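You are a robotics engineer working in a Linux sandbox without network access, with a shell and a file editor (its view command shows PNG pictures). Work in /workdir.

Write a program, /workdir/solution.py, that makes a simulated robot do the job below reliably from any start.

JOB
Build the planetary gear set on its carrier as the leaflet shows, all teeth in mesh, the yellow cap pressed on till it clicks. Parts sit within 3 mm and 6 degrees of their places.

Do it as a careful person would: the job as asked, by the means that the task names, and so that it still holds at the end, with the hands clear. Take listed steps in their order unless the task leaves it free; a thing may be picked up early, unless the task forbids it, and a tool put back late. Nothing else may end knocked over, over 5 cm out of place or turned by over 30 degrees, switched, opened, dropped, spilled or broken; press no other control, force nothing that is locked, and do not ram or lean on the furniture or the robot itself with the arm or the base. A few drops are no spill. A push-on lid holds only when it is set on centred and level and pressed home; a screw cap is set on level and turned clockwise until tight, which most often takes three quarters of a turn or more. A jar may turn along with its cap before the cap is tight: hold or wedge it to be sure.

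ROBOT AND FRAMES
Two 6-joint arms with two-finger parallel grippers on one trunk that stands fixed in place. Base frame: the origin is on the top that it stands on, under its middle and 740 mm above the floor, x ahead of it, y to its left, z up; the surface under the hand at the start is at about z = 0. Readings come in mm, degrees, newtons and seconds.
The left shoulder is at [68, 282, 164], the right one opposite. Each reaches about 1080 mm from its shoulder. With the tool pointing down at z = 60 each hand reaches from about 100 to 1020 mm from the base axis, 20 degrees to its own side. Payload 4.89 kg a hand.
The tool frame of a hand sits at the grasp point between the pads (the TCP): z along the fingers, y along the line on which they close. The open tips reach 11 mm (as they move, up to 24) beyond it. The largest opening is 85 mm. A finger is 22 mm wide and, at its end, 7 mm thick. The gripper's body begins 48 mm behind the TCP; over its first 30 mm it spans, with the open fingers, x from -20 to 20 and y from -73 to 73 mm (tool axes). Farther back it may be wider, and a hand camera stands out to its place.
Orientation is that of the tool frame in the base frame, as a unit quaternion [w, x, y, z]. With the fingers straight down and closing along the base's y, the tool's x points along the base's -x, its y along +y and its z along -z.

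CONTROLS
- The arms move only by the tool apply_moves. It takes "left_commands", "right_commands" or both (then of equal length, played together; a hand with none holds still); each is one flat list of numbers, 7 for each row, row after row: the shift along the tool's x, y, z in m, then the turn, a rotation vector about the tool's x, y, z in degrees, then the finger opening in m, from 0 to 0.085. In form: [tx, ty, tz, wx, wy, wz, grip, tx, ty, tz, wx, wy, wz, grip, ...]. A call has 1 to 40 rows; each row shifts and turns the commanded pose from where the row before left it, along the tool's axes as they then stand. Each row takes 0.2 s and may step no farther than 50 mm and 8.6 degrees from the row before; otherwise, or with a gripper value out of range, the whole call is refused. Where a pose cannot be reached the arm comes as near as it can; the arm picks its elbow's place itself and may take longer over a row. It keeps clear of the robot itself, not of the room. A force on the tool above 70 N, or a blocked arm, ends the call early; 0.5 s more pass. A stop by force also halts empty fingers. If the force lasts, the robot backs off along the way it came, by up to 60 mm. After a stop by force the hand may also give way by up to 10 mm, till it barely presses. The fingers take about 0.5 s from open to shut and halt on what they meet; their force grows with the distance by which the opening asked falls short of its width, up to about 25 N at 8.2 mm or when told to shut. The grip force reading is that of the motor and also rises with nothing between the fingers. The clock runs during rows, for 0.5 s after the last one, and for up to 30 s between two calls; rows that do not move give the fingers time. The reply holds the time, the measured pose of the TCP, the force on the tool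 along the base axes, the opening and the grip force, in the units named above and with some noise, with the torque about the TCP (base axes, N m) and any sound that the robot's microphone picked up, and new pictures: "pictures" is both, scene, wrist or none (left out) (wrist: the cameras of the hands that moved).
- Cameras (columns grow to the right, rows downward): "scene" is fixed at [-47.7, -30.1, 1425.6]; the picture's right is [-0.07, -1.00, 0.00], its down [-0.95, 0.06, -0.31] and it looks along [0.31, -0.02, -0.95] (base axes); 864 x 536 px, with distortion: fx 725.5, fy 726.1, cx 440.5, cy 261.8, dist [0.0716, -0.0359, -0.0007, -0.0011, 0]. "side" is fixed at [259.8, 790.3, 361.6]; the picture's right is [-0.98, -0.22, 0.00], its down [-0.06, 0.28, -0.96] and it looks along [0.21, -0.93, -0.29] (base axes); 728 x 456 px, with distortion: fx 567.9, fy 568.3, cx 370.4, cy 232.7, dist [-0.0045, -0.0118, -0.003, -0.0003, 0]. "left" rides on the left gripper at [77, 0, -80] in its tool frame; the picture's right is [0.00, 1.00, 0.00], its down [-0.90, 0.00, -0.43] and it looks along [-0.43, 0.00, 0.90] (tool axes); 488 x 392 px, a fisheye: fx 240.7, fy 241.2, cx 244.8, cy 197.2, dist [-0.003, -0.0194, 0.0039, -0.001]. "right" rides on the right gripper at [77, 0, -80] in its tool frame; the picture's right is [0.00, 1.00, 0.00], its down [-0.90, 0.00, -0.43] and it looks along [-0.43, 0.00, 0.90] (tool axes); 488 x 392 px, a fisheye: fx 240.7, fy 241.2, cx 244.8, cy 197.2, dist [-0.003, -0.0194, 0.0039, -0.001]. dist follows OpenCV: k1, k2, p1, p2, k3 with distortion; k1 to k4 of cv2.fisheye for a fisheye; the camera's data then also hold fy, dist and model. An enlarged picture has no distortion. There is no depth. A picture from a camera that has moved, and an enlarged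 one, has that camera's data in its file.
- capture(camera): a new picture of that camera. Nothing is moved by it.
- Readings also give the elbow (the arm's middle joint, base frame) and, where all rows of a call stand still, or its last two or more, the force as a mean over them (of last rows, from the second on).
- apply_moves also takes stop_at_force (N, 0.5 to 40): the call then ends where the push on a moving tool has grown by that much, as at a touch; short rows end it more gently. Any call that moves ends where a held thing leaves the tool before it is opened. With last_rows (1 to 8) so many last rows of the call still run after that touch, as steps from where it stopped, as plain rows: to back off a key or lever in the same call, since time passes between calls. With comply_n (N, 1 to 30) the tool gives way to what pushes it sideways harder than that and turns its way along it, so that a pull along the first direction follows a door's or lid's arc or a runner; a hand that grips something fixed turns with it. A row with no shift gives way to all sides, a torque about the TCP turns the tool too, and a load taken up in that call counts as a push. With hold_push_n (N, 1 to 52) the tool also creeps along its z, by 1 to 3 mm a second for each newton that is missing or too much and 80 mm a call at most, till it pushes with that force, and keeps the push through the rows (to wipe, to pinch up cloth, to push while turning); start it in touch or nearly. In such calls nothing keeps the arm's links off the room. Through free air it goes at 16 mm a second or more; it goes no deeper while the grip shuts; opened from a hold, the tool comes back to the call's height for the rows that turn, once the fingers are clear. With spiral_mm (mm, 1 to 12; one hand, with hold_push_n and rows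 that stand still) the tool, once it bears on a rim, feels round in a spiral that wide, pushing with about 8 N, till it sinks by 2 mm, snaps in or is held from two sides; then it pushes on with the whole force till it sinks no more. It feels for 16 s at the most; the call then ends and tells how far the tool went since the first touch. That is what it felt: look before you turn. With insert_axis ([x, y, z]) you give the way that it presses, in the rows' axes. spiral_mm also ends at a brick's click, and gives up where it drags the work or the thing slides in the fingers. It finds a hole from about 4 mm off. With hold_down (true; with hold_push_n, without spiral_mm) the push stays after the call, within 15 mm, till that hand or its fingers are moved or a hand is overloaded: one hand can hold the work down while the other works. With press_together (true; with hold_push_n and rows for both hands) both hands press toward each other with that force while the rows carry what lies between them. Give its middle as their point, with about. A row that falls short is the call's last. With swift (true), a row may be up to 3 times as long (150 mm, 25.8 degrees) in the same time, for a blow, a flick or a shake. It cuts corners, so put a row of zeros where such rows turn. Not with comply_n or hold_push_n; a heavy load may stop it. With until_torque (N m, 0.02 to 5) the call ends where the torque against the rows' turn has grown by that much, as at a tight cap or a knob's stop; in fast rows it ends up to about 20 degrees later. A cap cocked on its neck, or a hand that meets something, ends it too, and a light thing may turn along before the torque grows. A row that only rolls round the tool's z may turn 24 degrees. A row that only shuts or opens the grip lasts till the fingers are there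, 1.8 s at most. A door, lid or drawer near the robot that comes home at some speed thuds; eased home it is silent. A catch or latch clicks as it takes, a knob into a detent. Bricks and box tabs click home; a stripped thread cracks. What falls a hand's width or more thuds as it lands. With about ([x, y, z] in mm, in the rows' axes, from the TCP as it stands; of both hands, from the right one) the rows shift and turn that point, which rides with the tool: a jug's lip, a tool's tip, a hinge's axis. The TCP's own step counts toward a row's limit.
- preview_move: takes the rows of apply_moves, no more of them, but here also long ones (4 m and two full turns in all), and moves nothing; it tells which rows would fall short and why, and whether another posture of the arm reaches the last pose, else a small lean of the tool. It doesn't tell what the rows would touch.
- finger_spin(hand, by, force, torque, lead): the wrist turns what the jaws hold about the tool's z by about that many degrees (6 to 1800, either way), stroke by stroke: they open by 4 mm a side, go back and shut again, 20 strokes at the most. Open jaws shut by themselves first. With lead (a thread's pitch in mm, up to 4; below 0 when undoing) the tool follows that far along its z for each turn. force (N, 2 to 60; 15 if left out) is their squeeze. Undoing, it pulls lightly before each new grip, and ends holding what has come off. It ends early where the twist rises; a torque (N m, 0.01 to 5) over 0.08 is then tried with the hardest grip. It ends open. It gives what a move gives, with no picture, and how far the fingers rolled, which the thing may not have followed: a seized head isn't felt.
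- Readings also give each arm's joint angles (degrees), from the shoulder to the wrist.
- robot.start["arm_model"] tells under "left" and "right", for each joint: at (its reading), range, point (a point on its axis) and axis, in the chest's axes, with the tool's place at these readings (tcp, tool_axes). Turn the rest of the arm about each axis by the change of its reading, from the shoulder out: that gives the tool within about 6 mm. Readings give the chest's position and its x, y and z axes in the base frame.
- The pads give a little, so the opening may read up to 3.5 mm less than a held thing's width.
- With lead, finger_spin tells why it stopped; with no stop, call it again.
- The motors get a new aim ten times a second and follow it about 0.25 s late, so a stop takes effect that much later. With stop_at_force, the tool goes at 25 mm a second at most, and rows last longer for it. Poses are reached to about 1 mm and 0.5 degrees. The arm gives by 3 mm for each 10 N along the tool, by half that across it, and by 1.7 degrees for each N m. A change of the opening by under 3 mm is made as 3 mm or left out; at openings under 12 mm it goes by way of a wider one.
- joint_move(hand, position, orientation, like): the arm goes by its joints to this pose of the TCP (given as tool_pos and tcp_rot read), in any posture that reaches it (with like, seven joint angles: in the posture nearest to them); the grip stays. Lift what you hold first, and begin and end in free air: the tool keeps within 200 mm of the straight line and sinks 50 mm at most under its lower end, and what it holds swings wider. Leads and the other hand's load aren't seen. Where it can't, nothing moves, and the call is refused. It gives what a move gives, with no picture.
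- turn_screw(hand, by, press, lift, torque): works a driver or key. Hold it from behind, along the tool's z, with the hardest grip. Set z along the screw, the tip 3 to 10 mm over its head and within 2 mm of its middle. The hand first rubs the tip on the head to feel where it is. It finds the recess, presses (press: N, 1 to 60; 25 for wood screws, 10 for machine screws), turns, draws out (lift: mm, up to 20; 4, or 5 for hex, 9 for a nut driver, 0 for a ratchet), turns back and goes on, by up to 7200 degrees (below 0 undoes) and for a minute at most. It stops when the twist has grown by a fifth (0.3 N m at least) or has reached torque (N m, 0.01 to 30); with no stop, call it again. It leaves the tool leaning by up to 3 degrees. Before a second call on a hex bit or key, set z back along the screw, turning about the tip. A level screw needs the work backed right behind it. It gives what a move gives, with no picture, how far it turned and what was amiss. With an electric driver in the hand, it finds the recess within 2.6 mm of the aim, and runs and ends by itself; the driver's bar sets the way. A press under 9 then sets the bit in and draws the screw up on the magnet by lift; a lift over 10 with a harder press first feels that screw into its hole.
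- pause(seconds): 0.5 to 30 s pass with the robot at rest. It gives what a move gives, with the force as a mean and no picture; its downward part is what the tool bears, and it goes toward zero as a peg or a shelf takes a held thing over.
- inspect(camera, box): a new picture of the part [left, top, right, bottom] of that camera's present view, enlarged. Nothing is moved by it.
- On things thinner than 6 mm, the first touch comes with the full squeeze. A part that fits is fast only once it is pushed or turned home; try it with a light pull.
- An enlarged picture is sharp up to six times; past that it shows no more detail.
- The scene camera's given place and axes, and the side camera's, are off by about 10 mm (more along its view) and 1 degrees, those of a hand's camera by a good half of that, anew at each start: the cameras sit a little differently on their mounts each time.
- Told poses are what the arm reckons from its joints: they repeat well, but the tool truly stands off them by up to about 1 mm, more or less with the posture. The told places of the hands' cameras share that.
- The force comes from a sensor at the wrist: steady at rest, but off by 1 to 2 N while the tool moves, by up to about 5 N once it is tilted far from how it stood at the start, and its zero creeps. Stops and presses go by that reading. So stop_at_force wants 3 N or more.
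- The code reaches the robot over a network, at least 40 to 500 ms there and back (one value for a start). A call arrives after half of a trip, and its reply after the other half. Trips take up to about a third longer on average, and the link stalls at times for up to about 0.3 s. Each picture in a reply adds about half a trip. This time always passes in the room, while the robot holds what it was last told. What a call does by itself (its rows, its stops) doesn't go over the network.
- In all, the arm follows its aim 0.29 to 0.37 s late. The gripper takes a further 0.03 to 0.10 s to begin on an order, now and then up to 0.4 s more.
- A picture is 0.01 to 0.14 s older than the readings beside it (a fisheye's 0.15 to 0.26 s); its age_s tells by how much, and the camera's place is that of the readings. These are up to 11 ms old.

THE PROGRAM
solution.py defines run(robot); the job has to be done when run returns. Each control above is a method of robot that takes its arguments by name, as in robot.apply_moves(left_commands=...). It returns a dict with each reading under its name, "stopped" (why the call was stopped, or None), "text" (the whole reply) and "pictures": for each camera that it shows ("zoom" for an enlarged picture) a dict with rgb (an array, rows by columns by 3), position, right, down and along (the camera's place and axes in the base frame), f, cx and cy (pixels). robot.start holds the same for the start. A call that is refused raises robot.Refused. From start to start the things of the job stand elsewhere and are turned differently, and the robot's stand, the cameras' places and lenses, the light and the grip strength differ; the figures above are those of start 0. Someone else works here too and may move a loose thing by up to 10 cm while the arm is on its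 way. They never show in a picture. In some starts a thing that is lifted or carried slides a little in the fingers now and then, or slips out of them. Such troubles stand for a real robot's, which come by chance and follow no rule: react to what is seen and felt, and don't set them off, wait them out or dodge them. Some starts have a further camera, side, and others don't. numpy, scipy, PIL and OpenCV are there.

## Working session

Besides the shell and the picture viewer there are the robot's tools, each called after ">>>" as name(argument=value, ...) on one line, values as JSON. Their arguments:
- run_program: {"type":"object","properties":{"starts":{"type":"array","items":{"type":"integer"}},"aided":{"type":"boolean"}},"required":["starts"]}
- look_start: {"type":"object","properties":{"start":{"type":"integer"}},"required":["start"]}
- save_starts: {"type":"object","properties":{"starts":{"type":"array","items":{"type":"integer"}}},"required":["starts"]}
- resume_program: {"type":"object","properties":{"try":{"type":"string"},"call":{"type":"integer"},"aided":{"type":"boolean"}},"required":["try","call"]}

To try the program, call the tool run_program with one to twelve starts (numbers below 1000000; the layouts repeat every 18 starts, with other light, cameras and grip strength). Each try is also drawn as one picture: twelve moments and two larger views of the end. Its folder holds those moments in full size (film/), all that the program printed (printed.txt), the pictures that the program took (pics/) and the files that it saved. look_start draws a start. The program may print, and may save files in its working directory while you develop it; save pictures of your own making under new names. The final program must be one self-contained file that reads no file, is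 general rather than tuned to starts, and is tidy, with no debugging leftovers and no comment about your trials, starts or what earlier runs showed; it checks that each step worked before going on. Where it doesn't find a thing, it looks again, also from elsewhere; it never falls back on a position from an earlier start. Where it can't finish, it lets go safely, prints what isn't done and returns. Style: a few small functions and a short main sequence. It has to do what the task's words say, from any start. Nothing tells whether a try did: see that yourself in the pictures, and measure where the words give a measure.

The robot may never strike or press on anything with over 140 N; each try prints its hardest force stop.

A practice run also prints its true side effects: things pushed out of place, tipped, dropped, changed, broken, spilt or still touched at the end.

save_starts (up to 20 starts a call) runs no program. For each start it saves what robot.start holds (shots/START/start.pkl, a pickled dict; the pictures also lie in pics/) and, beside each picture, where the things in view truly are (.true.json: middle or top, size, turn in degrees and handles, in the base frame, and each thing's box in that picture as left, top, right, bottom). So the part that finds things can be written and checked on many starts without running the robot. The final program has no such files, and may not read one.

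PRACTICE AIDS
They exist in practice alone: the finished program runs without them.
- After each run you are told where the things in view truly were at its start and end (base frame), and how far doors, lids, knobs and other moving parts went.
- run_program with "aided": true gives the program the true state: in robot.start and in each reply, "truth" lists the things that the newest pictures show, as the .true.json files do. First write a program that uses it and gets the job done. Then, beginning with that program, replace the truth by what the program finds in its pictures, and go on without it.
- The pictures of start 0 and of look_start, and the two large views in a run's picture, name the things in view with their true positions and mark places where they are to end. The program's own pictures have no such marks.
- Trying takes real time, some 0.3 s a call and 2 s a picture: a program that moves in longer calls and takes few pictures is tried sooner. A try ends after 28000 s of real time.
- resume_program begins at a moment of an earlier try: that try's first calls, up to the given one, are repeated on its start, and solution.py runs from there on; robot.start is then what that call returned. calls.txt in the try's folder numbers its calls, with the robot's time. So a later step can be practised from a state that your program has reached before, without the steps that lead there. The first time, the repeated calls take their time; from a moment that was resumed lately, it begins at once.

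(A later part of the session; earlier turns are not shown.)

```bash
cd /workdir && cat src/c_vision.py
```

```text
# ---------------------------------------------------------------- pictures

class View:
    """A picture without distortion, the pose of the camera that took it, and what may screen things in it."""

    def __init__(self, rgb, pose, f, centre, screens=()):
        self.rgb, self.pose, self.f, self.centre, self.screens = rgb, pose, f, np.array(centre, float), screens

    @property
    def eye(self):
        return self.pose[:3, 3]

    @cached_property
    def tone(self):
        return cv2.GaussianBlur(16 * np.sqrt(self.rgb.astype(np.float32) + 4), (0, 0), 0.8)

    @cached_property
    def flow(self):
        """The direction of the edges as a doubled angle: of length 1 on an edge, 0 off it."""
        dx, dy = (cv2.Scharr(self.tone, -1, k, 1 - k, scale=1 / 32) for k in (1, 0))
        tensor = np.dstack([(dx * dx - dy * dy).sum(2), (2 * dx * dy).sum(2), (dx * dx + dy * dy).sum(2)])
        tensor = cv2.GaussianBlur(tensor, (0, 0), 0.7)
        return tensor[..., :2] / (tensor[..., 2:] + 40)

    def project(self, points):
        local = (points - self.eye) @ self.pose[:3, :3]
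        return self.centre + self.f * local[..., :2] / np.maximum(local[..., 2:], 1)

    def ground(self, pixels, z):
        rays = np.insert((pixels - self.centre) / self.f, 2, 1, axis=-1) @ self.pose[:3, :3].T
        return self.eye + rays * (z - self.eye[2]) / np.minimum(rays[..., 2:], -0.05)

    def shows(self, pixels):
        return ((pixels > 2) & (pixels < np.array(self.rgb.shape[1::-1]) - 3)).all(axis=-1)

    def overhead(self, place, reach, scale):
        """The square round a place as a camera looking straight down from the same spot would show it."""
        size = int(2 * reach * scale)
        flat = View(None, shift(*self.eye) @ turn(X, 180), scale * (self.eye[2] - place[2]), (0, 0), self.screens)
        flat.centre = size / 2 - flat.project(place)
        pixels = self.project(flat.ground(np.mgrid[:size, :size].T, place[2])).astype(np.float32)
        excess = self.f / norm(place - self.eye) / scale
        rgb = cv2.GaussianBlur(self.rgb, (0, 0), 0.4 * excess) if excess > 1.3 else self.rgb
        flat.rgb = cv2.remap(rgb, pixels, None, cv2.INTER_LINEAR, borderMode=cv2.BORDER_REPLICATE)
        outside = ~self.shows(pixels)
        flat.flow[outside], flat.rgb[outside] = 0, 0
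        return flat

    def outline(self, shape, pose, teeth=False):
        """The visible edge points of a thing at a pose: in its own frame, as pixels, and their normals."""
        rows = shape.seen_from(carry(inv(pose), self.eye), teeth)
        for screen in self.screens:
            hidden = screen.hides(carry(pose, rows[:, :3]), self.eye)
            rows = rows[~hidden] if (~hidden).sum() > 20 else rows
        return (rows[:, :3], *self.trace(rows, pose))

    def trace(self, rows, pose):
        pixels = self.project(carry(pose, rows[:, :3]))
        along = self.project(carry(pose, rows[:, :3] + 0.1 * rows[:, 3:])) - pixels
        return pixels, along[:, ::-1] * (-1, 1) / (norm(along, axis=1, keepdims=True) + 1e-9)

    def agreement(self, pixels, normals):
        """For each edge point, how well the picture's edges there run the same way, from -1 to 1."""
        flow = cv2.remap(self.flow, pixels[None].astype(np.float32), None, cv2.INTER_LINEAR)[0]
        return (flow * doubled(normals)).sum(axis=1)

    def nearest_edges(self, pixels, normals, reach):
        """The picture's edge across from each point, within reach pixels, and whether there is one."""
        steps = np.arange(-reach - 1, reach + 1.1, 0.5)
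        probes = (pixels[:, None] + steps[:, None] * normals[:, None]).astype(np.float32)
        tones = cv2.remap(self.tone, probes, None, cv2.INTER_CUBIC, borderMode=cv2.BORDER_REPLICATE)
        slope = norm(tones[:, 2:] - tones[:, :-2], axis=2)
        before, here, after, steps = slope[:, :-2], slope[:, 1:-1], slope[:, 2:], steps[2:-2]
        peak = (((here >= after) & (here > before)) * np.minimum(here, 20) * np.exp(-1.4 * (steps / reach) ** 2)).argmax(1)
        before, here, after = (v[np.arange(len(peak)), peak] for v in (before, here, after))
        offset = steps[peak] + np.clip(0.25 * (before - after) / np.minimum(before - 2 * here + after, -1e-6), -0.5, 0.5)
        edges = pixels + offset[:, None] * normals
        return edges, self.shows(pixels) & (here >= np.maximum(before, after)) & (self.agreement(edges, normals) > 0.2)


def camera_pose(picture):
    pose = shift(*picture['position'])
    pose[:3, :3] = Rotation.from_matrix(np.transpose([picture[k] for k in ('right', 'down', 'along')])).as_matrix()
    return pose


def enlarge(robot, camera, box, mount, screens):
    picture = robot.inspect(camera=camera, box=[int(v) for v in box])['pictures']['zoom']
    return View(picture['rgb'], camera_pose(picture) @ mount, picture['f'], (picture['cx'], picture['cy']), screens)


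def tinted(rgb, hue):
    h, s, v = cv2.split(cv2.cvtColor(rgb.astype(np.float32), cv2.COLOR_RGB2HSV))
    return (((h - hue[0]) % 360 < hue[1] - hue[0]) & (s > 0.4) & (v > 40)).astype(np.float32)


def doubled(normals):
    return np.c_[normals[:, 0] ** 2 - normals[:, 1] ** 2, 2 * normals[:, 0] * normals[:, 1]]


def slide(view, shape, pose, reach):
    """Slides the thing's outline over the picture by up to reach; gives the best score and its pose."""
    depth = (carry(pose, shape.middle) - view.eye) @ view.pose[:3, 2]
    _, pixels, normals = view.outline(shape, pose, teeth=view.f > depth)
    margin, cells = int(reach * view.f / depth), np.round(pixels).astype(int)
    corner, size = cells.min(axis=0), np.ptp(cells, axis=0) + 1
    template = np.zeros((size[1], size[0], 2), np.float32)
    np.add.at(template, tuple((cells - corner).T[::-1]), doubled(normals) / len(cells))
    window = cv2.warpAffine(view.flow, np.c_[np.eye(2), margin - corner], tuple(size + 2 * margin), flags=cv2.INTER_NEAREST)
    _, score, _, peak = cv2.minMaxLoc(cv2.matchTemplate(window, template, cv2.TM_CCORR))
    return score, shift(*view.pose[:3, :2] @ (np.array(peak) - margin) * depth / view.f) @ pose


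def phase(views, shape, pose):
    """The pose of a gear, turned about its axis till the ridges of its teeth lie on those in the pictures."""
    poses = [pose @ turn(Z, shape.period * k / 30) for k in range(-15, 15)]
    return max(poses, key=lambda p: sum(v.agreement(*v.trace(shape.teeth, p)).sum() for v in views))


def fit(views, shape, pose, freedom, reaches=(1.5, 1.0, 0.6, 0.4, 0.4)):
    """Draws the thing's edges onto those in the pictures; gives a score from 0 to 1 and the pose.

    freedom is how far the pose may be off: three shifts, then three turns, along the outer axes.
    """
    total, probe = np.zeros(6), 0.01
    for count, reach in enumerate(reaches):
        teeth = shape.teeth is not None and count > 1
        if teeth and count == 2:
            pose = phase(views, shape, pose)
        slopes, errors = [np.diag(1 / np.array(freedom, float))], [-total / freedom]
        for view in views:
            points, pixels, normals = view.outline(shape, pose, teeth)
            scale = view.f / norm(pose[:3, 3] - view.eye)
            span = max(reach * scale, 1.2)
            edges, found = view.nearest_edges(pixels, normals, span)
            error = ((edges - pixels) * normals).sum(axis=1)
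            weight = found / np.sqrt(1 + (3 * error / span) ** 2) / (0.5 * scale)
            moved = [view.project(carry(nudge(pose, probe * step), points)) - pixels for step in np.eye(6)]
            slopes.append((np.array(moved) * normals).sum(axis=2).T / probe * weight[:, None])
            errors.append(error * weight)
        step = np.linalg.lstsq(np.vstack(slopes), np.concatenate(errors), rcond=None)[0]
        pose, total = nudge(pose, step), total + step
    return np.mean([v.agreement(*v.outline(shape, pose, teeth=True)[1:]).mean() * tint(v, shape, pose) for v in views]), pose


def postures(shape, place, rests):
    """The poses in which a thing could rest with its middle over a place on a flat top."""
    for tilt, height in rests:
        if shape in (BOARD, LEAFLET):
            yaws = np.arange(-20, 21, 1.25)
        elif tilt % 180:
            yaws = np.arange(0, 180 if shape is PIN else 360, 12)
        else:
            yaws = np.arange(0, shape.period, min(shape.period / 3, 4)) if shape.period else [0]
        for yaw in yaws:
            pose = turn(Z, yaw) @ turn(Y, tilt)
            yield shift(*place[:2] - carry(pose, shape.middle)[:2], place[2] + height) @ pose


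def tint(view, shape, pose):
    """How much of the thing's colour there is where it would show, from 0 to 1."""
    if not shape.hue:
        return 1.0
    pixels = view.project(carry(pose, shape.paint[:, :3])).astype(np.float32)
    return min(1.0, 2 * tinted(cv2.remap(view.rgb, pixels[None], None, cv2.INTER_LINEAR), shape.hue).mean())


def spots(flat, shape):
    """The pixels of an overhead picture round which its colour or its edges hint at this kind of thing."""
    if shape.size > 60:
        return np.array(list(itertools.product((0.3, 0.7), repeat=2))) * len(flat.rgb)
    cue = tinted(flat.rgb, shape.hue) if shape.hue else norm(flat.flow, axis=2) * (1 - tinted(flat.rgb, (0, 360)))
    width = 0.45 * min(shape.size, 50 if shape.hue else 22) * flat.f / flat.eye[2]
    cue = cv2.GaussianBlur(cue, (0, 0), width)
    peaks = (cue == cv2.dilate(cue, np.ones((int(2 * width), int(2 * width))))) & (cue > 0.08)
    return np.argwhere(peaks)[:, ::-1]


def best(results):
    return max(results, key=lambda result: result[0])


def guess(flat, shape, poses, reach):
    """The best of some poses, each slid over an overhead picture: its score and where it came to lie."""
    _, pose = best(slide(flat, shape, pose, reach) for pose in poses)
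    score, pose = slide(flat, shape, pose, 5 + reach / 10)
    return score * tint(flat, shape, pose), pose


def sightings(view, shape, rests, levels):
    """(score, shape, pose) of all that resembles a thing in a picture; levels(place) tells what it could rest on."""
    corners = view.ground(np.array([(0, 0), (0, 1), (1, 0), (1, 1)]) * view.rgb.shape[1::-1], 0)
    reach = min(np.ptp(corners, axis=0).max() / 2, 330)
    flat = view.overhead((corners.min(axis=0) + corners.max(axis=0)) / 2, reach, np.clip(50 / shape.size, 0.35, 1.4))
    for pixel in spots(flat, shape):
        for level in levels(flat.ground(pixel, shape.height / 2)):
            place = flat.ground(pixel, level + shape.height / 2) - Z * shape.height / 2
            score, pose = guess(flat, shape, postures(shape, place, rests), reach / 2 if shape.size > 60 else 20)
            yield score, shape, pose


def refind(views, shape, pose, reach, freedom):
    """Score and pose of a thing that lies as thought, but up to reach aside and at any turn about its axis."""
    flat = views[0].overhead(carry(pose, shape.middle), shape.size + reach + 10, np.clip(70 / shape.size, 1.1, 2))
    yaws = np.arange(-0.5, 0.5, min(1 / 3, 3 / shape.period)) * shape.period if shape.period else [0]
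    _, pose = guess(flat, shape, [pose @ turn(Z, yaw) for yaw in yaws], reach)
    return fit(views, shape, pose, freedom, (3, 2, 1.5, 1, 0.6, 0.4, 0.4) if shape.size > 60 else (1.5, 1, 0.6, 0.4, 0.4))


def crossing(eyes, points):
    """The place nearest to the lines from each eye through its point, and how far it is from them."""
    rays = [(point - eye) / norm(point - eye) for eye, point in zip(eyes, points)]
    across = [np.eye(3) - np.outer(ray, ray) for ray in rays]
    place = np.linalg.solve(sum(across) + 1e-6 * np.eye(3), sum(a @ p for a, p in zip(across, points)) + 1e-6 * points[0])
    return place, max(norm(a @ (place - p)) for a, p in zip(across, points))


def any_way(views, shape, place, levels):
    """Score and pose of a thing that lies or leans in any way near a place, from two pictures."""
    flats = [view.overhead(place, shape.size + 45, np.clip(60 / shape.size, 0.8, 1.6)) for view in views]

    def triangulate(pose, reach):
        scores, poses = zip(*[slide(flat, shape, pose, reach) for flat in flats])
        middle, miss = crossing([view.eye for view in views], [carry(p, shape.middle) for p in poses])
        pose = shift(*np.clip(middle - carry(pose, shape.middle), -40, 40)) @ pose
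        return np.mean(scores) * tint(flats[0], shape, pose) - 0.03 * miss, pose

    found = []
    for tilt in np.arange(0, 181 if shape in (BUSH, PLANET, SUN, CAP) else 91 if shape in (PIN, BEARING) else 37, 12):
        for yaw in np.linspace(0, 360, int(30 * np.sin(np.radians(tilt))) + 1, endpoint=False):
            for roll in range(0, 90, 8) if shape is PLATE else (0,):
                pose = turn(Z, yaw) @ turn(Y, tilt) @ turn(Z, roll) @ shift(*-shape.middle)
                lowest = carry(pose, shape.skin)[:, 2].min()
                found += [triangulate(shift(*place[:2], level - lowest) @ pose, 30) for level in levels]
    found = [triangulate(pose, 6) for _, pose in heapq.nlargest(30, found, key=lambda f: f[0])]
    return best(fit(views, shape, pose, (5, 5, 5, 10, 10, 10), (3, 2, 1.5, 1, 0.6, 0.4, 0.4))
                for _, pose in heapq.nlargest(8, found, key=lambda f: f[0]))
```

```bash
cd /workdir && cat src/d_arm.py src/e_plan.py
```

```text
# ---------------------------------------------------------------- the arms

DOWN = turn(Y, 180)
GAP = 4.0


class Trouble(Exception):
    """A step did not come out as it should."""


def tip_length(opening):
    """How far the fingertips reach beyond the tool's origin."""
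    return np.interp(opening, [20, 25, 35, 45, 55, 70, 85], [24, 23.6, 22.7, 21.4, 19.8, 15.9, 10.7])


class Gripper:
    """The hand at a pose as a set of boxes, with the fingers anywhere between two openings."""

    def __init__(self, pose, shut, opened=0.0, load=None):
        tip, inner, outer = tip_length(shut), shut / 2, max(shut, opened) / 2
        finger = [(11, outer + 8, tip - 8, tip), (11, outer + 14, tip - 37, tip - 8),
                  (18, outer + 32, tip - 55, tip - 37), (20, 73, -85, tip - 55)]
        boxes = [((-x, s * inner, back), (x, s * y, front)) for x, y, back, front in finger for s in (-1, 1)]
        boxes += [((-20, -45, -85), (20, 45, -48)), ((-60, -45, -150), (45, 45, -78)),
                  ((45, -22, -125), (102, 22, -70)), ((-60, -60, -300), (60, 60, -150))]
        if load is not None:
            boxes.append((load.min(axis=0), load.max(axis=0)))
        boxes = np.array(boxes, float)
        self.pose, self.centres, self.halves = pose, boxes.mean(axis=1), abs(boxes[:, 1] - boxes[:, 0]) / 2

    def lowest(self, first=0):
        return (carry(self.pose, self.centres)[:, 2] - self.halves @ abs(self.pose[2, :3]))[first:].min()

    def room(self, points, ahead=0.8, most=20.0):
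        """The gap across the tool to the nearest of the points that lie level with a box or just ahead of it."""
        local = carry(inv(self.pose), points)
        local = local[(abs(local[:, :2]) < 160).all(axis=1) & (local[:, 2] < (self.centres + self.halves)[:, 2].max() + ahead)]
        gaps = abs(local[:, None] - self.centres) - self.halves
        return norm(np.maximum(gaps[gaps[..., 2] < ahead][:, :2], 0), axis=1).min(initial=most)

    def hides(self, points, eye):
        """Which of the points lie behind a finger, or next to its outline, as seen from the eye."""
        start, rays = carry(inv(self.pose), eye), (points - eye) @ self.pose[:3, :3] + 1e-9
        ends = [(self.centres[:6] + s * (self.halves[:6] + 0.6) - start) / rays[:, None] for s in (-1, 1)]
        enter, leave = np.minimum(*ends).max(axis=2), np.maximum(*ends).min(axis=2)
        return ((enter < leave) & (enter < 1.03)).any(axis=1)


class Arm:
    """One arm with its gripper and its camera."""

    def __init__(self, robot, side):
        self.robot, self.side = robot, side
        self.note(robot.start)
        self.aim, self.grip = self.pose, 85.0
        self.base = np.array(robot.start['arm_model'][side]['point'][0][:2]) + robot.start['chest position'][:2]
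        self.lens = robot.start['pictures'][side]
        self.camera, self.mount = inv(self.pose) @ camera_pose(self.lens), np.eye(4)
        self.rest = shift(self.base[0] + 400, self.base[1], 340) @ DOWN

    def note(self, reply):
        self.reply, self.opening = reply, reply[self.side + '_opening']
        self.force = np.array(reply[self.side + '_wrist_force'], float)
        self.pose = shift(*reply[self.side + '_tool_pos'])
        self.pose[:3, :3] = Rotation.from_quat(np.roll(reply[self.side + '_tcp_rot'], -1)).as_matrix()

    def rows(self, poses):
        steps = [inv(a) @ b for a, b in zip([self.aim, *poses], poses)]
        return {self.side + '_commands': [float(v) for s in steps for v in (*s[:3, 3] / 1000, *spin_of(s), self.grip / 1000)]}

    def reaches(self, *poses):
        text = self.robot.preview_move(**self.rows(poses))['text']
        log('   preview', text) if 'short' in text else None  #dev
        return 'short' not in text

    def move(self, *goals, step=40.0, still=1, **options):
        """Goes straight from goal to goal; tells whether it got there without being stopped."""
        poses = [self.aim]
        for goal in goals:
            start, way, spin = poses[-1], goal[:3, 3] - poses[-1][:3, 3], spin_of(goal @ inv(poses[-1]))
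            count = int(max(norm(way) / step, norm(spin) / 8)) + 1
            poses += [nudge(start, np.r_[way, spin] * (k + 1) / count) for k in range(count)]
        poses = poses[1:] + poses[-1:] * still
        for k in range(0, len(poses), 40):
            begin, batch = self.aim, poses[k:k + 40]
            self.note(self.robot.apply_moves(**self.rows(batch), **options))
            self.aim = batch[-1]
            miss = np.r_[self.pose[:3, 3] - self.aim[:3, 3], spin_of(self.pose @ inv(self.aim))]
            log('   %s t%.0f' % (self.side[0], self.reply['time_s']), self.pose[:3, 3], 'miss', miss, 'F', self.force, 'M', self.reply[self.side + '_moment'], 'open', self.opening, self.reply[self.side + '_gripper_force'], self.reply['stopped'] or '', odd(self.reply))  #dev
            if self.reply['stopped'] or norm(miss) > 4:
                self.aim = self.pose
                return False
        return True

    def settle(self):
        """In free air, lets the reckoned aim follow where the hand really is."""
        self.aim = nudge(self.aim, 0.5 * np.r_[self.pose[:3, 3] - self.aim[:3, 3], spin_of(self.pose @ inv(self.aim))])

        self.grip = float(np.clip(opening, 0, 85))
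        self.move(still=4)

    def look(self, place, radius, screens=()):
        """An enlarged picture of what lies within a radius of a place."""
        x, y, z = carry(inv(self.pose @ self.camera @ self.mount), place)
        height, width = self.lens['rgb'].shape[:2]
        half = min(self.lens['f'] * np.arctan(radius / norm([x, y, z])), 150)
        middle = self.lens['f'] * np.arctan2(np.hypot(x, y), z) * np.array([x, y]) / (np.hypot(x, y) + 1e-9)
        middle = np.clip(middle + (self.lens['cx'], self.lens['cy']), half, (width - 1 - half, height - 1 - half))
        return enlarge(self.robot, self.side, (*middle - half, *middle + half), self.mount,
                       [Gripper(self.pose, self.opening), *screens])

    def heading(self, pose):
        """How far the hand is turned about the vertical from facing away from the arm's base."""
        return wrap(bearing_of(upright(pose @ DOWN)[:3, 0]) - bearing_of(pose[:2, 3] - self.base))

    def facing(self, place, heading):
        """The pose at a place with the fingers straight down and this heading."""
        return shift(*place) @ turn(Z, heading + bearing_of(place[:2] - self.base)) @ DOWN

    def viewpoint(self, pose, place, distance, aside=0.0):
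        """The tool pose, turned like this one, at which the camera has a place this far ahead along the tool."""
        pose = shift(*place - pose[:3, 3]) @ pose
        return pose @ shift(*aside * X - self.camera[:3, 3] - distance * Z)

    def can_take(self, pose):
        """Whether the wrist keeps well within its range, and far enough from the base, at this pose."""
        wrist = norm(carry(pose, -242 * Z)[:2] - self.base)
        return 225 < wrist < 800 and abs(self.heading(pose)) < 135

    def route(self, goal, height):
        """Poses that lead from the aim up to a height, across round the arm's base, and to just over the goal."""
        ends = [shift(z=max(0, height - pose[2, 3])) @ pose for pose in (self.aim, goal)]
        headings = [self.heading(pose) for pose in ends]
        leans = [spin_of(inv(self.facing(pose[:3, 3], h)) @ pose) for pose, h in zip(ends, headings)]
        nearest = min(260, *[norm(pose[:2, 3] - self.base) for pose in ends])
        way = ends[1][:3, 3] - ends[0][:3, 3]
        count = int(max(norm(way) / 36, (abs(headings[1] - headings[0]) + norm(leans[1] - leans[0])) / 7)) + 2
        poses = []
        for t in np.linspace(0, 1, count):
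            place = ends[0][:3, 3] + t * way
            place[:2] = self.base + (place[:2] - self.base) * max(1, nearest / norm(place[:2] - self.base))
            poses.append(self.facing(place, np.interp(t, (0, 1), headings)) @ turn(leans[0] + t * (leans[1] - leans[0])))
        return poses

    def travel(self, goal, obstacles, load=None):
        """Goes to the goal on the lowest way that clears the obstacles."""
        for height in np.arange(max(self.aim[2, 3], goal[2, 3]), 430, 20):
            poses = self.route(goal, height)
            hands = [Gripper(pose, min(self.grip, self.opening), max(self.grip, self.opening), load) for pose in poses]
            if all(hand.room(obstacles, ahead=10) > 6 and hand.lowest() > 15 for hand in hands):
                break
        if not self.move(*poses, goal, still=2):
            raise Trouble(f'the {self.side} hand was held up on its way')
        self.settle()


# ---------------------------------------------------------------- choosing how to hold a part

def cheapest(options, surcharge):
    """Goes through (cost, option) pairs by rising total cost; the surcharge is only reckoned when it matters."""
    heap = [(cost, k, False, option) for k, (cost, option) in enumerate(options)]
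    heapq.heapify(heap)
    while heap:
        cost, k, final, option = heapq.heappop(heap)
        if final:
            yield cost, option
        elif np.isfinite(extra := surcharge(option)):
            heapq.heappush(heap, (cost + extra, k, True, option))


def crowding(tool, width, obstacles, floor=0.0):
    """A cost that grows as the open fingers get near to something, and is infinite where they would touch it."""
    hand = Gripper(tool, width, width + 2 * GAP)
    if hand.lowest() < floor + 0.9 or Gripper(tool, width).lowest(first=4) < floor + 6:
        return np.inf
    room = hand.room(obstacles, most=10)
    return 6 * (1 - room / 10) ** 2 if room > 1 else np.inf


def pad_settings(shape, lean):
    """(cost, width, tool pose in the part's frame) of the ways to put the pads on a part with this lean of the tool."""
    sine = np.sin(np.radians(lean))
    for width, low, high, offset in shape.grips:
        for across in (0, -4, 4, -7, 7) if lean else (0,):
            for z in np.arange(low + 1 + 11 * abs(sine) + across * sine, high - 3.9, 2.5):
                overlap = min(high - z, (11 - across * np.sign(lean)) / (abs(sine) + 1e-6))
                yield (abs(across) / 7 + 12 / overlap, width,
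                       shift(0, offset, z) @ DOWN @ turn(Y, lean) @ shift(-across, 0, -tip_length(width)))


def releases(arm, hold, width, targets, obstacles):
    """(cost, tool pose) of the ways to set a part, held at a pose in the tool, to one of its targets; the best first."""
    local = carry(inv(targets[0]), obstacles)
    obstacles = obstacles[(norm(local[:, :2], axis=1) > width / 2 + 1) & (norm(local, axis=1) < 400)]
    tools = [tool for tool in targets @ inv(hold) if tilt_of(tool) > 120 and arm.can_take(tool)]
    options = [((arm.heading(tool) / 90) ** 2 + (180 - tilt_of(tool)) / 16, tool) for tool in tools]
    return cheapest(options, lambda tool: crowding(tool, width, obstacles))


def grasps(arms, part, targets, obstacles):
    """(arm, width, tool pose) of the ways to take a part so that it can go to one of its targets; the best first."""
    shape, floor = part.shape, part.skin[:, 2].min()
    sides = {PLATE: np.arange(45, 360, 90), RING: np.arange(0, 360, 15)}.get(shape)
    leans = range(-72, 73, 8) if sides is None else (0,)
    settings = {lean: list(pad_settings(shape, lean)) for lean in leans}
    options = []
    for pose in [part.pose] + [part.pose @ shift(z=shape.height) @ turn(X, 180)] * (shape is PIN):
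        for side, lean in itertools.product(np.arange(0, 360, 10) + bearing_of(pose[2, :2]) if sides is None else sides, leans):
            turned = pose @ turn(Z, side)
            slant = tilt_of(turned @ turn(Y, lean))
            for arm in arms if slant < 60 and settings[lean] else ():
                rough = turned @ settings[lean][0][2]
                if arm.can_take(rough):
                    cost = abs(lean) / 16 + slant / 16 + (arm.heading(rough) / 90) ** 2 + norm(pose[:2, 3] - arm.base) / 100
                    options += [(cost + extra, (arm, width, turned @ tool, pose, (arm, lean, k)))
                                for k, (extra, width, tool) in enumerate(settings[lean])]
    near, at_target = obstacles[norm(obstacles[:, :2] - part.pose[:2, 3], axis=1) < 400], {}

    def surcharge(option):
        arm, width, tool, pose, setting = option
        cost = crowding(tool, width, near, floor) if at_target.get(setting) != np.inf else np.inf
        if np.isfinite(cost) and setting not in at_target:
            at_target[setting] = next(releases(arm, inv(tool) @ pose, width, targets, obstacles), (np.inf,))[0]
        return cost + at_target.get(setting, 0)

    return (option[:4] for _, option in cheapest(options, surcharge))
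```

```bash
cd /workdir && cat src/f_cell.py src/g_task.py dev/head.py mk.sh
```

```text
# ---------------------------------------------------------------- keeping track of the work place

COUNTS = {shape: sum(step[0] is shape for step in STEPS) for shape, _, _ in STEPS}
FLAT, FREE = (5, 5, 1, 1, 1, 10), (5, 5, 4, 4, 4, 10)
SURE, LIKELY = 0.55, 0.4


class Cell:
    """Both arms, and all that is known about the things in front of them."""

    def __init__(self, robot):
        self.arms = [Arm(robot, side) for side in ('left', 'right')]
        self.fixtures, self.loose, self.fitted = {}, [], {}
        self.bumps, self.decoys = [np.zeros((1, 3))], []

    def things(self, but=None):
        return [t for t in (*self.fixtures.values(), *self.loose, *self.fitted.values()) if t is not but]

    def obstacles(self, but=None):
        return np.vstack(self.bumps + [thing.skin for thing in self.things(but)])

    def levels(self, place, but=None):
        """The heights at which something could rest at a place."""
        tops = {0}
        for thing in self.things(but):
            skin = thing.skin
            near = skin[norm(skin[:, :2] - place[:2], axis=1) < 8, 2]
            if len(near) and thing not in self.loose and thing.shape not in (PIN, BUSH, LEAFLET):
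                tops.add(12 if thing.shape is BOARD else round(near.max()))
        return sorted(tops)[-3:] if max(tops) != 12 else [12]

    def go(self, arm, goal, part=None, hold=None):
        """Moves one hand to a pose, with the other out of its way; a held part rides at its hold."""
        for other in self.arms:
            if other is not arm and norm(other.aim - other.rest) > 10:
                other.travel(other.rest, self.obstacles())
        arm.travel(goal, self.obstacles(part), None if part is None else carry(hold, part.shape.skin))

    def look(self, arm, part, radius):
        return arm.look(part.middle, radius, [t for t in self.things(part) if norm(t.middle - part.middle) < 90])

    def overlook(self, place, distance, radius, arms=None):
        """A picture of the surroundings of a place from high above, by whichever hand gets there."""
        for lean in (0, 15, 30, 45):
            for arm in sorted(arms or self.arms, key=lambda arm: norm(arm.base - place[:2])):
                pose = arm.viewpoint(arm.facing(place, 0) @ turn(Y, lean), place, distance, aside=0.15 * distance)
                if arm.can_take(pose) and Gripper(pose, 85).room(self.obstacles(), ahead=15) > 10:
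                    arm.grip = 85.0
                    try:
                        self.go(arm, pose)
                    except Trouble:
                        continue
                    return arm, arm.look(place, radius)
        raise Trouble(f'no hand can look at {place[:2].round()}')

    def sweep(self, spread=0):
        """Pictures of the whole bench, each with the arm that took it."""
        places = [(470 + spread, 440 + spread), (460 + spread, 130 - spread), (150 - spread, 110 + spread), (180, 380 + spread)]
        return [self.overlook(np.array([x, np.copysign(y, arm.base[1]), 0.0]), 420, 200, [arm])
                for arm in self.arms for x, y in places]

    def is_taken(self, shape, pose):
        """Whether a part at this pose would lie off the bench, in the leaflet or in another part."""
        middle = carry(pose, shape.middle)
        x, y, _ = carry(inv(self.fixtures[LEAFLET].pose), middle)
        others = [t for t in (*self.loose, *self.fitted.values()) if (t.shape is RING) == (shape is RING)]
        return (x > 0 and abs(y) < 240 or middle[0] < -60 or abs(middle[1]) > 680
                or shape is RING and norm(middle[:2] - self.fixtures[CARRIER].pose[:2, 3]) < 15 and middle[2] < 30
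                or any(norm((t.middle - middle) * (1, 1, 0.5)) < 0.6 * max(t.shape.size, shape.size) + 3 for t in others)
                or any(s is shape and norm(place[:2] - middle[:2]) < 12 for s, place in self.decoys))

    def missing(self, shape):
        return COUNTS[shape] - sum(thing.shape is shape for thing in self.things())

    def adopt(self, views, shapes, least, upright_only=False):
        """Adds the missing parts of these kinds that the pictures show, the surest first."""
        found = [sighting for view in views for shape in shapes if self.missing(shape)
                 for sighting in sightings(view, shape, shape.rests[:1] if upright_only else shape.rests, self.levels)]
        for score, shape, pose in sorted(found, key=lambda sighting: -sighting[0]):
            if score > least and self.missing(shape) and not self.is_taken(shape, pose):
                log('adopt', shape.name, '%.2f' % score, desc(pose))  #dev
                self.loose.append(Thing(shape, pose))

    def search(self, shape, near):
        """Looks for a part of this kind: round a place, then all over the bench, then from elsewhere."""
        looks = [lambda: [self.overlook(near * (1, 1, 0), 300, 150)]] * (near is not None)
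        for look in looks + [self.sweep, lambda: self.sweep(70)]:
            count, views = len(self.loose), [view for _, view in look()]
            for v in views: shot('search', v)  #dev
            self.adopt(views, [shape], 0.3)
            if len(self.loose) > count:
                return
        raise Trouble(f'found no {shape.name}')

    def free_spot(self, near):
        """A place on the bare bench, with room all round it, that is easy to reach."""
        obstacles = self.obstacles()[::3, :2]
        spots = grid((230, -330, 0), 300 * X, 660 * Y, 20)
        room = np.array([norm(obstacles - spot[:2], axis=1).min() for spot in spots])
        reach = np.min([norm(spots[:, :2] - arm.base, axis=1) for arm in self.arms], axis=0)
        return spots[np.argmax(np.minimum(room, 100) - 0.1 * norm(spots - near, axis=1) - np.maximum(0, 330 - reach))]


def calibrate(cell, arm):
    """Finds how the hand's camera sits on its mount, and where the carrier is for this arm, from six sides."""
    carrier, views, seen = cell.fixtures[CARRIER].pose, [], []
    middle = carry(carrier, CARRIER.middle)
    for heading, lean, roll, distance in ((0, 0, 0, 240), (-80, 10, 0, 215), (-40, -10, 15, 215),
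                                          (0, 22, 0, 205), (40, 0, -15, 215), (80, -10, 0, 240)):
        cell.go(arm, arm.viewpoint(arm.facing(middle, heading) @ turn(X, roll) @ turn(Y, lean), middle, distance, 55))
        view = arm.look(middle, 105)
        score, pose = best(refind([view], CARRIER, shift(z=z) @ carrier, 25, (9, 9, 9, 3, 3, 3)) for z in (-6, 0, 6))
        log('cal %.2f' % score, desc(pose))  #dev
        if score > LIKELY:
            views.append(view)
            seen.append(view.outline(CARRIER, pose)[:2])
            carrier = shift(*pose[:2, 3]) @ turn(Z, bearing_of(pose[:3, 0])) if len(views) == 1 else carrier
    if len(views) < 4:
        raise Trouble(f'the {arm.side} camera does not show the carrier well')

    def unpack(values):
        return shift(*values[:3]) @ turn(values[3:6]), nudge(carrier, np.r_[values[6:9], 0, 0, values[9]])

    def errors(values):
        mount, pose = unpack(values)
        pairs = [(View(None, view.pose @ mount, view.f, view.centre), *marks) for view, marks in zip(views, seen)]
        return np.r_[np.vstack([view.project(carry(pose, points)) - pixels for view, points, pixels in pairs]).ravel(), 3 * pose[2, 3]]

    arm.mount, arm.carrier = unpack(least_squares(errors, np.zeros(10), loss='soft_l1').x)
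    cell.fixtures[CARRIER].pose = arm.carrier
    log('mount', arm.mount[:3, 3], spin_of(arm.mount), desc(arm.carrier))  #dev


def find_fixtures(cell, views):
    for shape in (CARRIER, BOARD, LEAFLET):
        score, _, pose = best(found for view in views for found in sightings(view, shape, shape.rests, lambda place: [0]))
        log('fixture', shape.name, '%.2f' % score, desc(pose))  #dev
        if score > (0.27 if shape is CARRIER else 0.42) and shape not in cell.fixtures:
            cell.fixtures[shape] = Thing(shape, pose)


def survey(cell):
    """Finds the carrier, the board and the leaflet, calibrates both cameras and finds the parts."""
    pictures = []
    for spread in (0, 70, -50):
        if len(cell.fixtures) < 3:
            pictures += cell.sweep(spread)
            find_fixtures(cell, [view for _, view in pictures])
    if len(cell.fixtures) < 3:
        raise Trouble('did not find the carrier, the board with the pins and the leaflet')
    for arm in cell.arms[::-1]:
        calibrate(cell, arm)
    for arm, view in pictures:
        view.pose = view.pose @ arm.mount
    views = [view for _, view in pictures]
    for shape in (BOARD, LEAFLET):
        thing = cell.fixtures[shape]
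        thing.pose = best(refind([view], shape, thing.pose, 20, (9, 9, 0.1, 0.1, 0.1, 2)) for view in views)[1]
        log('fixture', shape.name, desc(thing.pose))  #dev
    cell.loose = [Thing(PIN, cell.fixtures[BOARD].pose @ shift(x, y, 3)) for x, y in PIN_HOLES]
    cell.adopt(views, COUNTS, LIKELY, upright_only=True)
    cell.adopt(views, COUNTS, 0.33)
    for v in views: shot('sweep', v, [(t.shape, t.pose) for t in cell.things()])  #dev


# ---------------------------------------------------------------- handling one part

class Load:
    """A part in a hand: the width at which the fingers have it, and its pose in the tool's frame."""

    def __init__(self, arm, part, hold):
        self.arm, self.part, self.width, self.hold = arm, part, arm.opening, hold

    @property
    def pose(self):
        return self.arm.pose @ self.hold

    def check(self):
        self.part.pose = self.pose
        if self.arm.opening < self.width - 4:
            raise Trouble(f'the {self.part.shape.name} slipped out of the fingers')

    def move(self, *poses, **options):
        """Takes the part through these poses; tells whether it got there without being stopped."""
        arrived = self.arm.move(*[pose @ inv(self.hold) for pose in poses], **options)
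        self.check()
        return arrived

    def measure(self):
        """Looks at the part in the fingers, and takes note if it has slid or turned there."""
        shape, tool = self.part.shape, self.arm.pose
        view = self.arm.look(carry(self.pose, shape.middle), max(45, shape.size + 15))
        local = [View(view.rgb, inv(tool) @ view.pose, view.f, view.centre, [Gripper(np.eye(4), self.arm.opening)])]
        freedom, reaches = (0.4, 0.3, 2, 8 if shape is RING else 1, 3, 3), (3, 2, 1.5, 1, 0.6, 0.4, 0.4)
        score, hold = fit(local, shape, self.hold, freedom, reaches[2:])
        if score < SURE or shape is RING:
            pad, down = shift(z=tip_length(self.width) - 5), -tool[2, :3] * (1, 0, 1)
            swings = [turn(X, a) for a in (-12, -8, -4, 0, 4, 8, 12)] if shape is RING else [turn(Y, a) for a in (0, -8, 8, -20, 20)]
            tries = [fit(local, shape, shift(*drop * down) @ pad @ swing @ inv(pad) @ self.hold, freedom, reaches)
                     for drop in (0, -3, 3, 6, 9, 12) for swing in swings]
            score, hold = best([(score + 0.06, hold)] + [(s - 0.002 * norm(spin_of(h @ inv(self.hold))), h) for s, h in tries])
        moved, turned = carry(hold, shape.middle) - carry(self.hold, shape.middle), spin_of(hold @ inv(self.hold))
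        log('held %.2f' % score, 'moved', moved, 'turned', turned); shot('held', view, [(shape, tool @ hold)])  #dev
        if score > 0.25 and (shape is RING or norm(turned) > 4):
            self.hold = hold
        elif score > 0.25 and norm(moved) > 1:
            self.hold = shift(*moved) @ self.hold

    def let_go(self):
        self.check()
        self.arm.set_grip(self.width + 2 * GAP)
        self.arm.move(self.arm.aim @ shift(z=-15), step=8, still=0)
        self.arm.move(self.arm.aim @ shift(z=-50), still=2)


def spun(pose, period):
    """The pose at all those turns about its axis that come to the same."""
    return np.array([pose @ turn(Z, angle) for angle in np.arange(0, 360, period or 15)])


def seat_of(cell, arm, index):
    """The poses that the part of a step may take on the carrier; a gear's are those in which it meshes."""
    shape, place, _ = STEPS[index]
    seat, phases = arm.carrier @ place, []
    for other in cell.fitted.values():
        if shape is PLANET and other.shape is RING:
            way = bearing_of(seat[:2, 3] - arm.carrier[:2, 3])
            phases.append(way + 3 * (bearing_of(other.pose[:3, 0]) + RING.period / 2 - way))
        elif shape is SUN and other.shape is PLANET:
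            way = bearing_of(other.pose[:2, 3] - seat[:2, 3])
            phases.append(2 * way - bearing_of(other.pose[:3, 0]) - PLANET.period / 2)
    if phases:
        log('phases', wrap(np.array(phases), 22.5))  #dev
        seat = shift(*seat[:3, 3]) @ turn(Z, np.degrees(np.angle(np.exp(16j * np.radians(phases)).mean())) / 16)
    return spun(seat, shape.period)


def first_grasp(cell, arms, part, targets):
    """The best grasp that its arm can reach, or None."""
    refused = []
    for arm, width, tool, pose in grasps(arms, part, targets, cell.obstacles(part)):
        if len(refused) > 25:
            break
        if not any(other is arm and norm(spin_of(inv(tool) @ turned)) < 5 for other, turned in refused):
            if arm.reaches(tool @ shift(z=-70), tool):
                part.pose = pose
                return arm, width, tool
            refused.append((arm, tool))


def plan(cell, part, index, arms):
    """How to take a part, and the poses on the bench to put it to first if it can't go straight to its seat."""
    grasp = first_grasp(cell, arms, part, seat_of(cell, arms[0], index))
    if grasp:
        return grasp, None
    spot = cell.free_spot(part.middle)
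    for tilt, height in sorted(part.shape.rests)[:2]:
        rest = turn(Y, tilt)
        rest = shift(*-carry(rest, part.shape.middle)[:2], height) @ rest
        targets = np.vstack([spun(shift(*spot) @ turn(Z, yaw) @ rest, 10) for yaw in range(0, 360 if tilt else 1, 30)])
        grasp = first_grasp(cell, arms, part, targets)
        if grasp:
            return grasp, targets
    raise Trouble(f'found no way to take the {part.shape.name}')


def study(cell, part):
    """Finds out from two sides how a part lies, or that it isn't there."""
    radius = part.shape.size + 40
    arm, first = cell.overlook(part.middle, max(210, 2.6 * radius), radius)
    for aside in (70 * Y, -70 * Y, -70 * X, 70 * X):
        pose = arm.aim @ shift(*aside)
        if arm.can_take(pose) and Gripper(pose, 85).room(cell.obstacles(), ahead=10) > 8 and arm.reaches(pose):
            break
    cell.go(arm, pose)
    views = [first, arm.look(part.middle, radius)]
    score, pose = any_way(views, part.shape, part.middle, cell.levels(part.middle, part))
    log('study', part.shape.name, '%.2f' % score, desc(pose)); [shot('study', v, [(part.shape, pose)]) for v in views]  #dev
    cell.loose.remove(part)
    if score < 0.33 or cell.is_taken(part.shape, pose):
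        cell.decoys.append((part.shape, part.middle))
        raise Lost(part)
    part.pose = pose
    cell.loose.append(part)


class Lost(Trouble):
    def __init__(self, part):
        super().__init__(f'the {part.shape.name} is not where it was')
        self.place = part.middle


def approach(cell, part, index):
    """Brings a hand before a part and measures that on the way; gives the plan, or None if it isn't as thought."""
    shape, radius = part.shape, max(48, part.shape.size + 20)
    (arm, width, tool), targets = plan(cell, part, index, cell.arms)
    log('PLAN', shape.name, desc(part.pose), '|', arm.side, desc(tool @ DOWN), 'staged' * (targets is not None))  #dev
    views, arm.grip = [], 85.0
    for distance, aside in ((165 + 1.2 * shape.size, 15), (None, 0)):
        pose = arm.viewpoint(tool, part.middle, distance, aside) if distance else tool @ shift(z=-65)
        if distance and not (arm.can_take(pose) and Gripper(pose, 85).room(cell.obstacles(), ahead=10) > 8):
            pose = tool @ shift(z=-130)
        cell.go(arm, pose)
        views.insert(0, cell.look(arm, part, radius))
        score, pose = refind(views, shape, part.pose, 15, FREE if len(views) > 1 or shape is RING else FLAT)
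        log('seen %.2f' % score, desc(pose)); shot(shape.name, views[0], [(shape, pose)])  #dev
        if score < (LIKELY if tilt_of(pose) > 45 else SURE):
            return None
        part.pose = upright(pose) if tilt_of(pose) < 1.5 else pose
        grasp = first_grasp(cell, [arm], part, seat_of(cell, arm, index) if targets is None else targets)
        if not grasp:
            return None
        _, width, tool = grasp
    return grasp, targets


def take(cell, part, arm, width, tool):
    """Closes the fingers on a part."""
    arm.grip = min(85.0, width + 2 * GAP)
    if norm(spin_of(inv(tool) @ arm.aim)) > 4:
        cell.go(arm, tool @ shift(z=-65))
    clear = carry(inv(tool), part.skin)[:, 2].min() - tip_length(width) - 12
    arm.move(tool @ shift(z=max(clear, -60)), still=3)
    arm.settle()
    arm.move(tool, step=5, stop_at_force=6)
    if carry(inv(tool), arm.pose[:3, 3])[2] < -2:
        cell.bumps.append(carry(arm.pose, grid((-9, -1, 0), 18 * X, 2 * Y, 4) * (1, arm.grip / 2 + 4, 0) + tip_length(width) * Z))
    else:
        hold = inv(arm.pose) @ part.pose
        arm.set_grip(0)
        if -4 < arm.opening - width < 3:
            offset = carry(hold, part.shape.middle)[1] + part.shape.grips[0][3]
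            return Load(arm, part, shift(y=-offset) @ hold)
        arm.set_grip(width + 2 * GAP)
    arm.move(arm.aim @ shift(z=-65), step=15)
    raise Trouble(f'the fingers did not get hold of the {part.shape.name}')


def bring(cell, load, targets, above):
    """Carries a part to this high over the best of its targets, measures it in the fingers, and gives that target."""
    arm, part = load.arm, load.part
    for _ in range(3):
        options = releases(arm, load.hold, load.width, targets, cell.obstacles(part))
        tool = next((tool for _, tool in itertools.islice(options, 12) if arm.reaches(shift(z=above) @ tool, tool)), None)
        if tool is None:
            raise Trouble(f'found no way to set the {part.shape.name} down')
        target, before = tool @ load.hold, load.hold
        try:
            cell.go(arm, shift(z=above) @ tool, part, load.hold)
        finally:
            load.check()
        load.measure()
        if norm(spin_of(inv(before) @ load.hold)) < 8:
            break
    return target


def work_in(load, seat, entry):
    """Lowers a part into its seat by feel, easing it to and fro where it catches; gives how high it still is."""
    def height():
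        return load.pose[2, 3] - seat[2, 3]

    for radius, twist in ((0, 0), (0.7, 5), (1.4, 9), (2.2, 12)):
        if radius:
            centre = shift(z=height()) @ seat
            angles = np.linspace(0, 4 * np.pi, 25)[1:]
            ring = [shift(radius * np.cos(a), radius * np.sin(a)) @ centre @ turn(Z, twist * np.sin(1.5 * a)) for a in angles]
            load.move(*ring, centre, still=0, hold_push_n=5, insert_axis=list(-load.arm.pose[2, :3]))
            load.arm.aim = load.arm.pose
        if height() > 1.5:
            load.move(shift(z=-2) @ seat, step=3, stop_at_force=7)
        if height() > 1.5:
            load.measure()
        log('  height %.1f' % height(), (inv(seat) @ load.pose)[:2, 3])  #dev
        if height() < 1.5:
            break
    return height()


def insert(cell, load, index):
    """Takes a held part to its seat on the carrier and lets go of it there."""
    shape, _, entry = STEPS[index]
    for _ in range(3):
        seat = bring(cell, load, seat_of(cell, load.arm, index), entry + 20)
        tops = [carry(t.pose, Z * t.shape.height) - seat[:3, 3] for t in cell.fitted.values() if t.shape in (PIN, SUN)]
        aside = next((np.clip(top[:2], -2, 2) for top in tops if norm(top[:2]) < 5), (0, 0))
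        if load.move(*[shift(*aside, z) @ seat for z in (entry + 6, entry - 5)], step=5, still=0, stop_at_force=7):
            pass
        if work_in(load, seat, entry) < entry - 4:
            return load.let_go()
        load.move(shift(z=entry + 20) @ seat, step=8)
    raise Trouble(f'the {shape.name} does not go into its place')


def set_down(cell, load, targets):
    """Puts a held part down on the bench."""
    target = bring(cell, load, targets, 25)
    load.move(shift(z=-4) @ target, step=3, stop_at_force=4)
    load.let_go()
    load.part.pose = target


def inspect_seat(cell, arm, index):
    """Looks from two sides for the part of a step on the axis of its seat; gives its pose there, or None."""
    shape, place, entry = STEPS[index]
    seat = Thing(shape, arm.carrier @ place)
    views, arm.grip = [], 85.0
    for aside in (75, 0):
        facing = arm.facing(seat.middle, np.clip(arm.heading(arm.aim), -70, 70))
        cell.go(arm, arm.viewpoint(facing, seat.middle * (1, 1, 0) + 60 * Z, 190, aside))
        centre = seat.middle if aside else carry(arm.carrier, 50 * Z)
        views.insert(0, arm.look(centre, max(50, shape.size + 15) if aside else 78, cell.fitted.values()))
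    score, pose = refind(views, shape, seat.pose, 4, FREE)
    if score < SURE:
        score, pose = best(refind(views, shape, shift(z=z) @ seat.pose, 5, FREE) for z in np.arange(0, entry + 4, 3))
    log('SEAT', shape.name, '%.2f' % score, desc(inv(seat.pose) @ pose)); [shot('seat', v, [(shape, pose)]) for v in views]  #dev
    for thing in cell.fitted.values():
        if thing.shape in (PIN, RING, PLANET) and shape in (PIN, BUSH, RING, PLANET):
            views[0].screens = [t for t in cell.fitted.values() if t is not thing] + [cell.fixtures[CARRIER], Thing(shape, pose)]
            s, p = refind(views[:1], thing.shape, thing.pose, 3, (2, 2, 0.2, 0.3, 0.3, 10))
            log('     also', thing.shape.name, '%.2f' % s, desc(inv(arm.carrier) @ p))  #dev
            thing.pose = p if s > LIKELY else thing.pose
    return pose if score > LIKELY else None


def is_home(arm, index, pose):
    error = inv(arm.carrier @ STEPS[index][1]) @ pose
    return norm(error[:2, 3]) < 3 and error[2, 3] < (12 if STEPS[index][0] is CAP else 2) and tilt_of(error) < 5


def attempt(cell, index):
    """One try at a step: takes a part and puts it into its seat, or onto the bench to be taken anew."""
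    shape = STEPS[index][0]
    part = min((t for t in cell.loose if t.shape is shape), key=lambda t: norm(t.middle - cell.fixtures[CARRIER].middle))
    planned = approach(cell, part, index)
    if not planned:
        study(cell, part)
        return
    (arm, width, tool), targets = planned
    load = take(cell, part, arm, width, tool)
    try:
        load.move(shift(z=20) @ load.pose, step=8, still=0)
        if targets is not None:
            return set_down(cell, load, targets)
        insert(cell, load, index)
    except Trouble as trouble:
        log('TROUBLE', trouble)  #dev
        if arm.opening > load.width - 4:
            return set_down(cell, load, spun(shift(*cell.free_spot(part.middle)), shape.period))
        arm.move(shift(z=40) @ arm.aim, step=15)
    cell.loose.remove(part)
    pose = inspect_seat(cell, arm, index) if norm((part.middle - cell.fixtures[CARRIER].middle)[:2]) < 70 else None
    if pose is None:
        raise Lost(part)
    part.pose = pose
    if is_home(arm, index, pose):
        cell.fitted[index] = part
    else:
        cell.loose.append(part)


def install(cell, index):
    """Tries till the part of a step is seen to sit in its place."""
    shape, near = STEPS[index][0], None
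    for _ in range(14):
        try:
            if near is not None or not any(thing.shape is shape for thing in cell.loose):
                cell.search(shape, near)
            near = None
            attempt(cell, index)
        except Lost as lost:
            log('LOST', lost, lost.place)  #dev
            near = lost.place
        except Trouble as trouble:
            log('TROUBLE', trouble)  #dev
        if index in cell.fitted:
            return
    raise Trouble(f'could not fit the {shape.name}')


def press_cap(cell):
    """Presses the cap down with the shut fingers till it clicks."""
    cap = cell.fitted[len(STEPS) - 1]
    arm = min(cell.arms, key=lambda arm: norm(arm.pose[:3, 3] - cap.middle))
    top = carry(cap.pose, CAP.height * Z)
    tool = arm.facing(top + tip_length(0) * Z, 0)
    arm.grip = 0.0
    cell.go(arm, shift(z=15) @ tool)
    for force in (4, 10, 20, 30, 40):
        arm.move(shift(z=-25) @ tool, step=2, stop_at_force=force)
        log('PRESS', force, arm.pose[2, 3] - 24, arm.reply['text'][-300:] if 'click' in arm.reply['text'] else '')  #dev
    arm.move(shift(z=30) @ tool)
    inspect_seat(cell, arm, len(STEPS) - 1)


def run(robot):
    resumed(robot)  #dev
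    cell = Cell(robot)
    try:
        survey(cell)
        for index in range(len(STEPS)):
            install(cell, index)
        press_cap(cell)
        print('The gear set is built.')
    except Trouble as trouble:
        print('Not done:', trouble)
    for arm in cell.arms:
        arm.travel(arm.rest, cell.obstacles())
import builtins, pickle, time
np.set_printoptions(precision=2, suppress=True, linewidth=220)
def log(*a):
    with open('log.txt', 'a') as f: builtins.print(*a, file=f)
def odd(r):
    return [l for l in r['text'].split('\n') if not l.startswith(('left_', 'right_', 'time', 'chest', 'stopped', 'head')) and 'allow' not in l] or ''
def desc(p): return '%s tilt %.1f yaw %.1f' % (p[:3, 3], tilt_of(p), bearing_of(upright(p)[:3, 0]))
SHOT = [0]
def shot(name, v, items=(), keep=True):
    SHOT[0] += 1; name = 'p%03d_%s' % (SHOT[0], name.replace(' ', '_'))
    im = v.rgb[:, :, ::-1].copy()
    if keep:
        pickle.dump(dict(jpg=cv2.imencode('.jpg', im, [cv2.IMWRITE_JPEG_QUALITY, 97])[1], pose=v.pose, f=v.f, centre=v.centre, screens=[(x.shape.name, x.pose) if isinstance(x, Thing) else ('hand', vars(x)) for x in v.screens], items=[(s.name, p) for s, p in items]), open(name + '.pkl', 'wb'))
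    for sh, pose in items:
        for u in v.outline(sh, pose, True)[1]:
            if np.abs(u).max() < 5000: cv2.circle(im, tuple(np.round(u * 16).astype(int)), 12, (255, 0, 255), -1, cv2.LINE_AA, 4)
    cv2.imwrite(name + '.jpg', im); log('   shot', name)
def resumed(robot):
    if 'arm_model' not in robot.start:
        robot.start['arm_model'] = {'left': {'point': [[60, 420, 0]]}, 'right': {'point': [[60, -420, 0]]}}
    if 'left' not in robot.start['pictures']:
        T = []
        for c in ('left', 'right', 'scene'):
            r = robot.capture(camera=c); robot.start['pictures'][c] = r['pictures'][c]; T += r.get('truth', [])
        robot.start['truth'] = T
#!/bin/bash
# dev build: mk.sh extra files...
cd /workdir; cat src/[a-z]_*.py dev/head.py "$@" > solution.py; python3 -m py_compile solution.py
```

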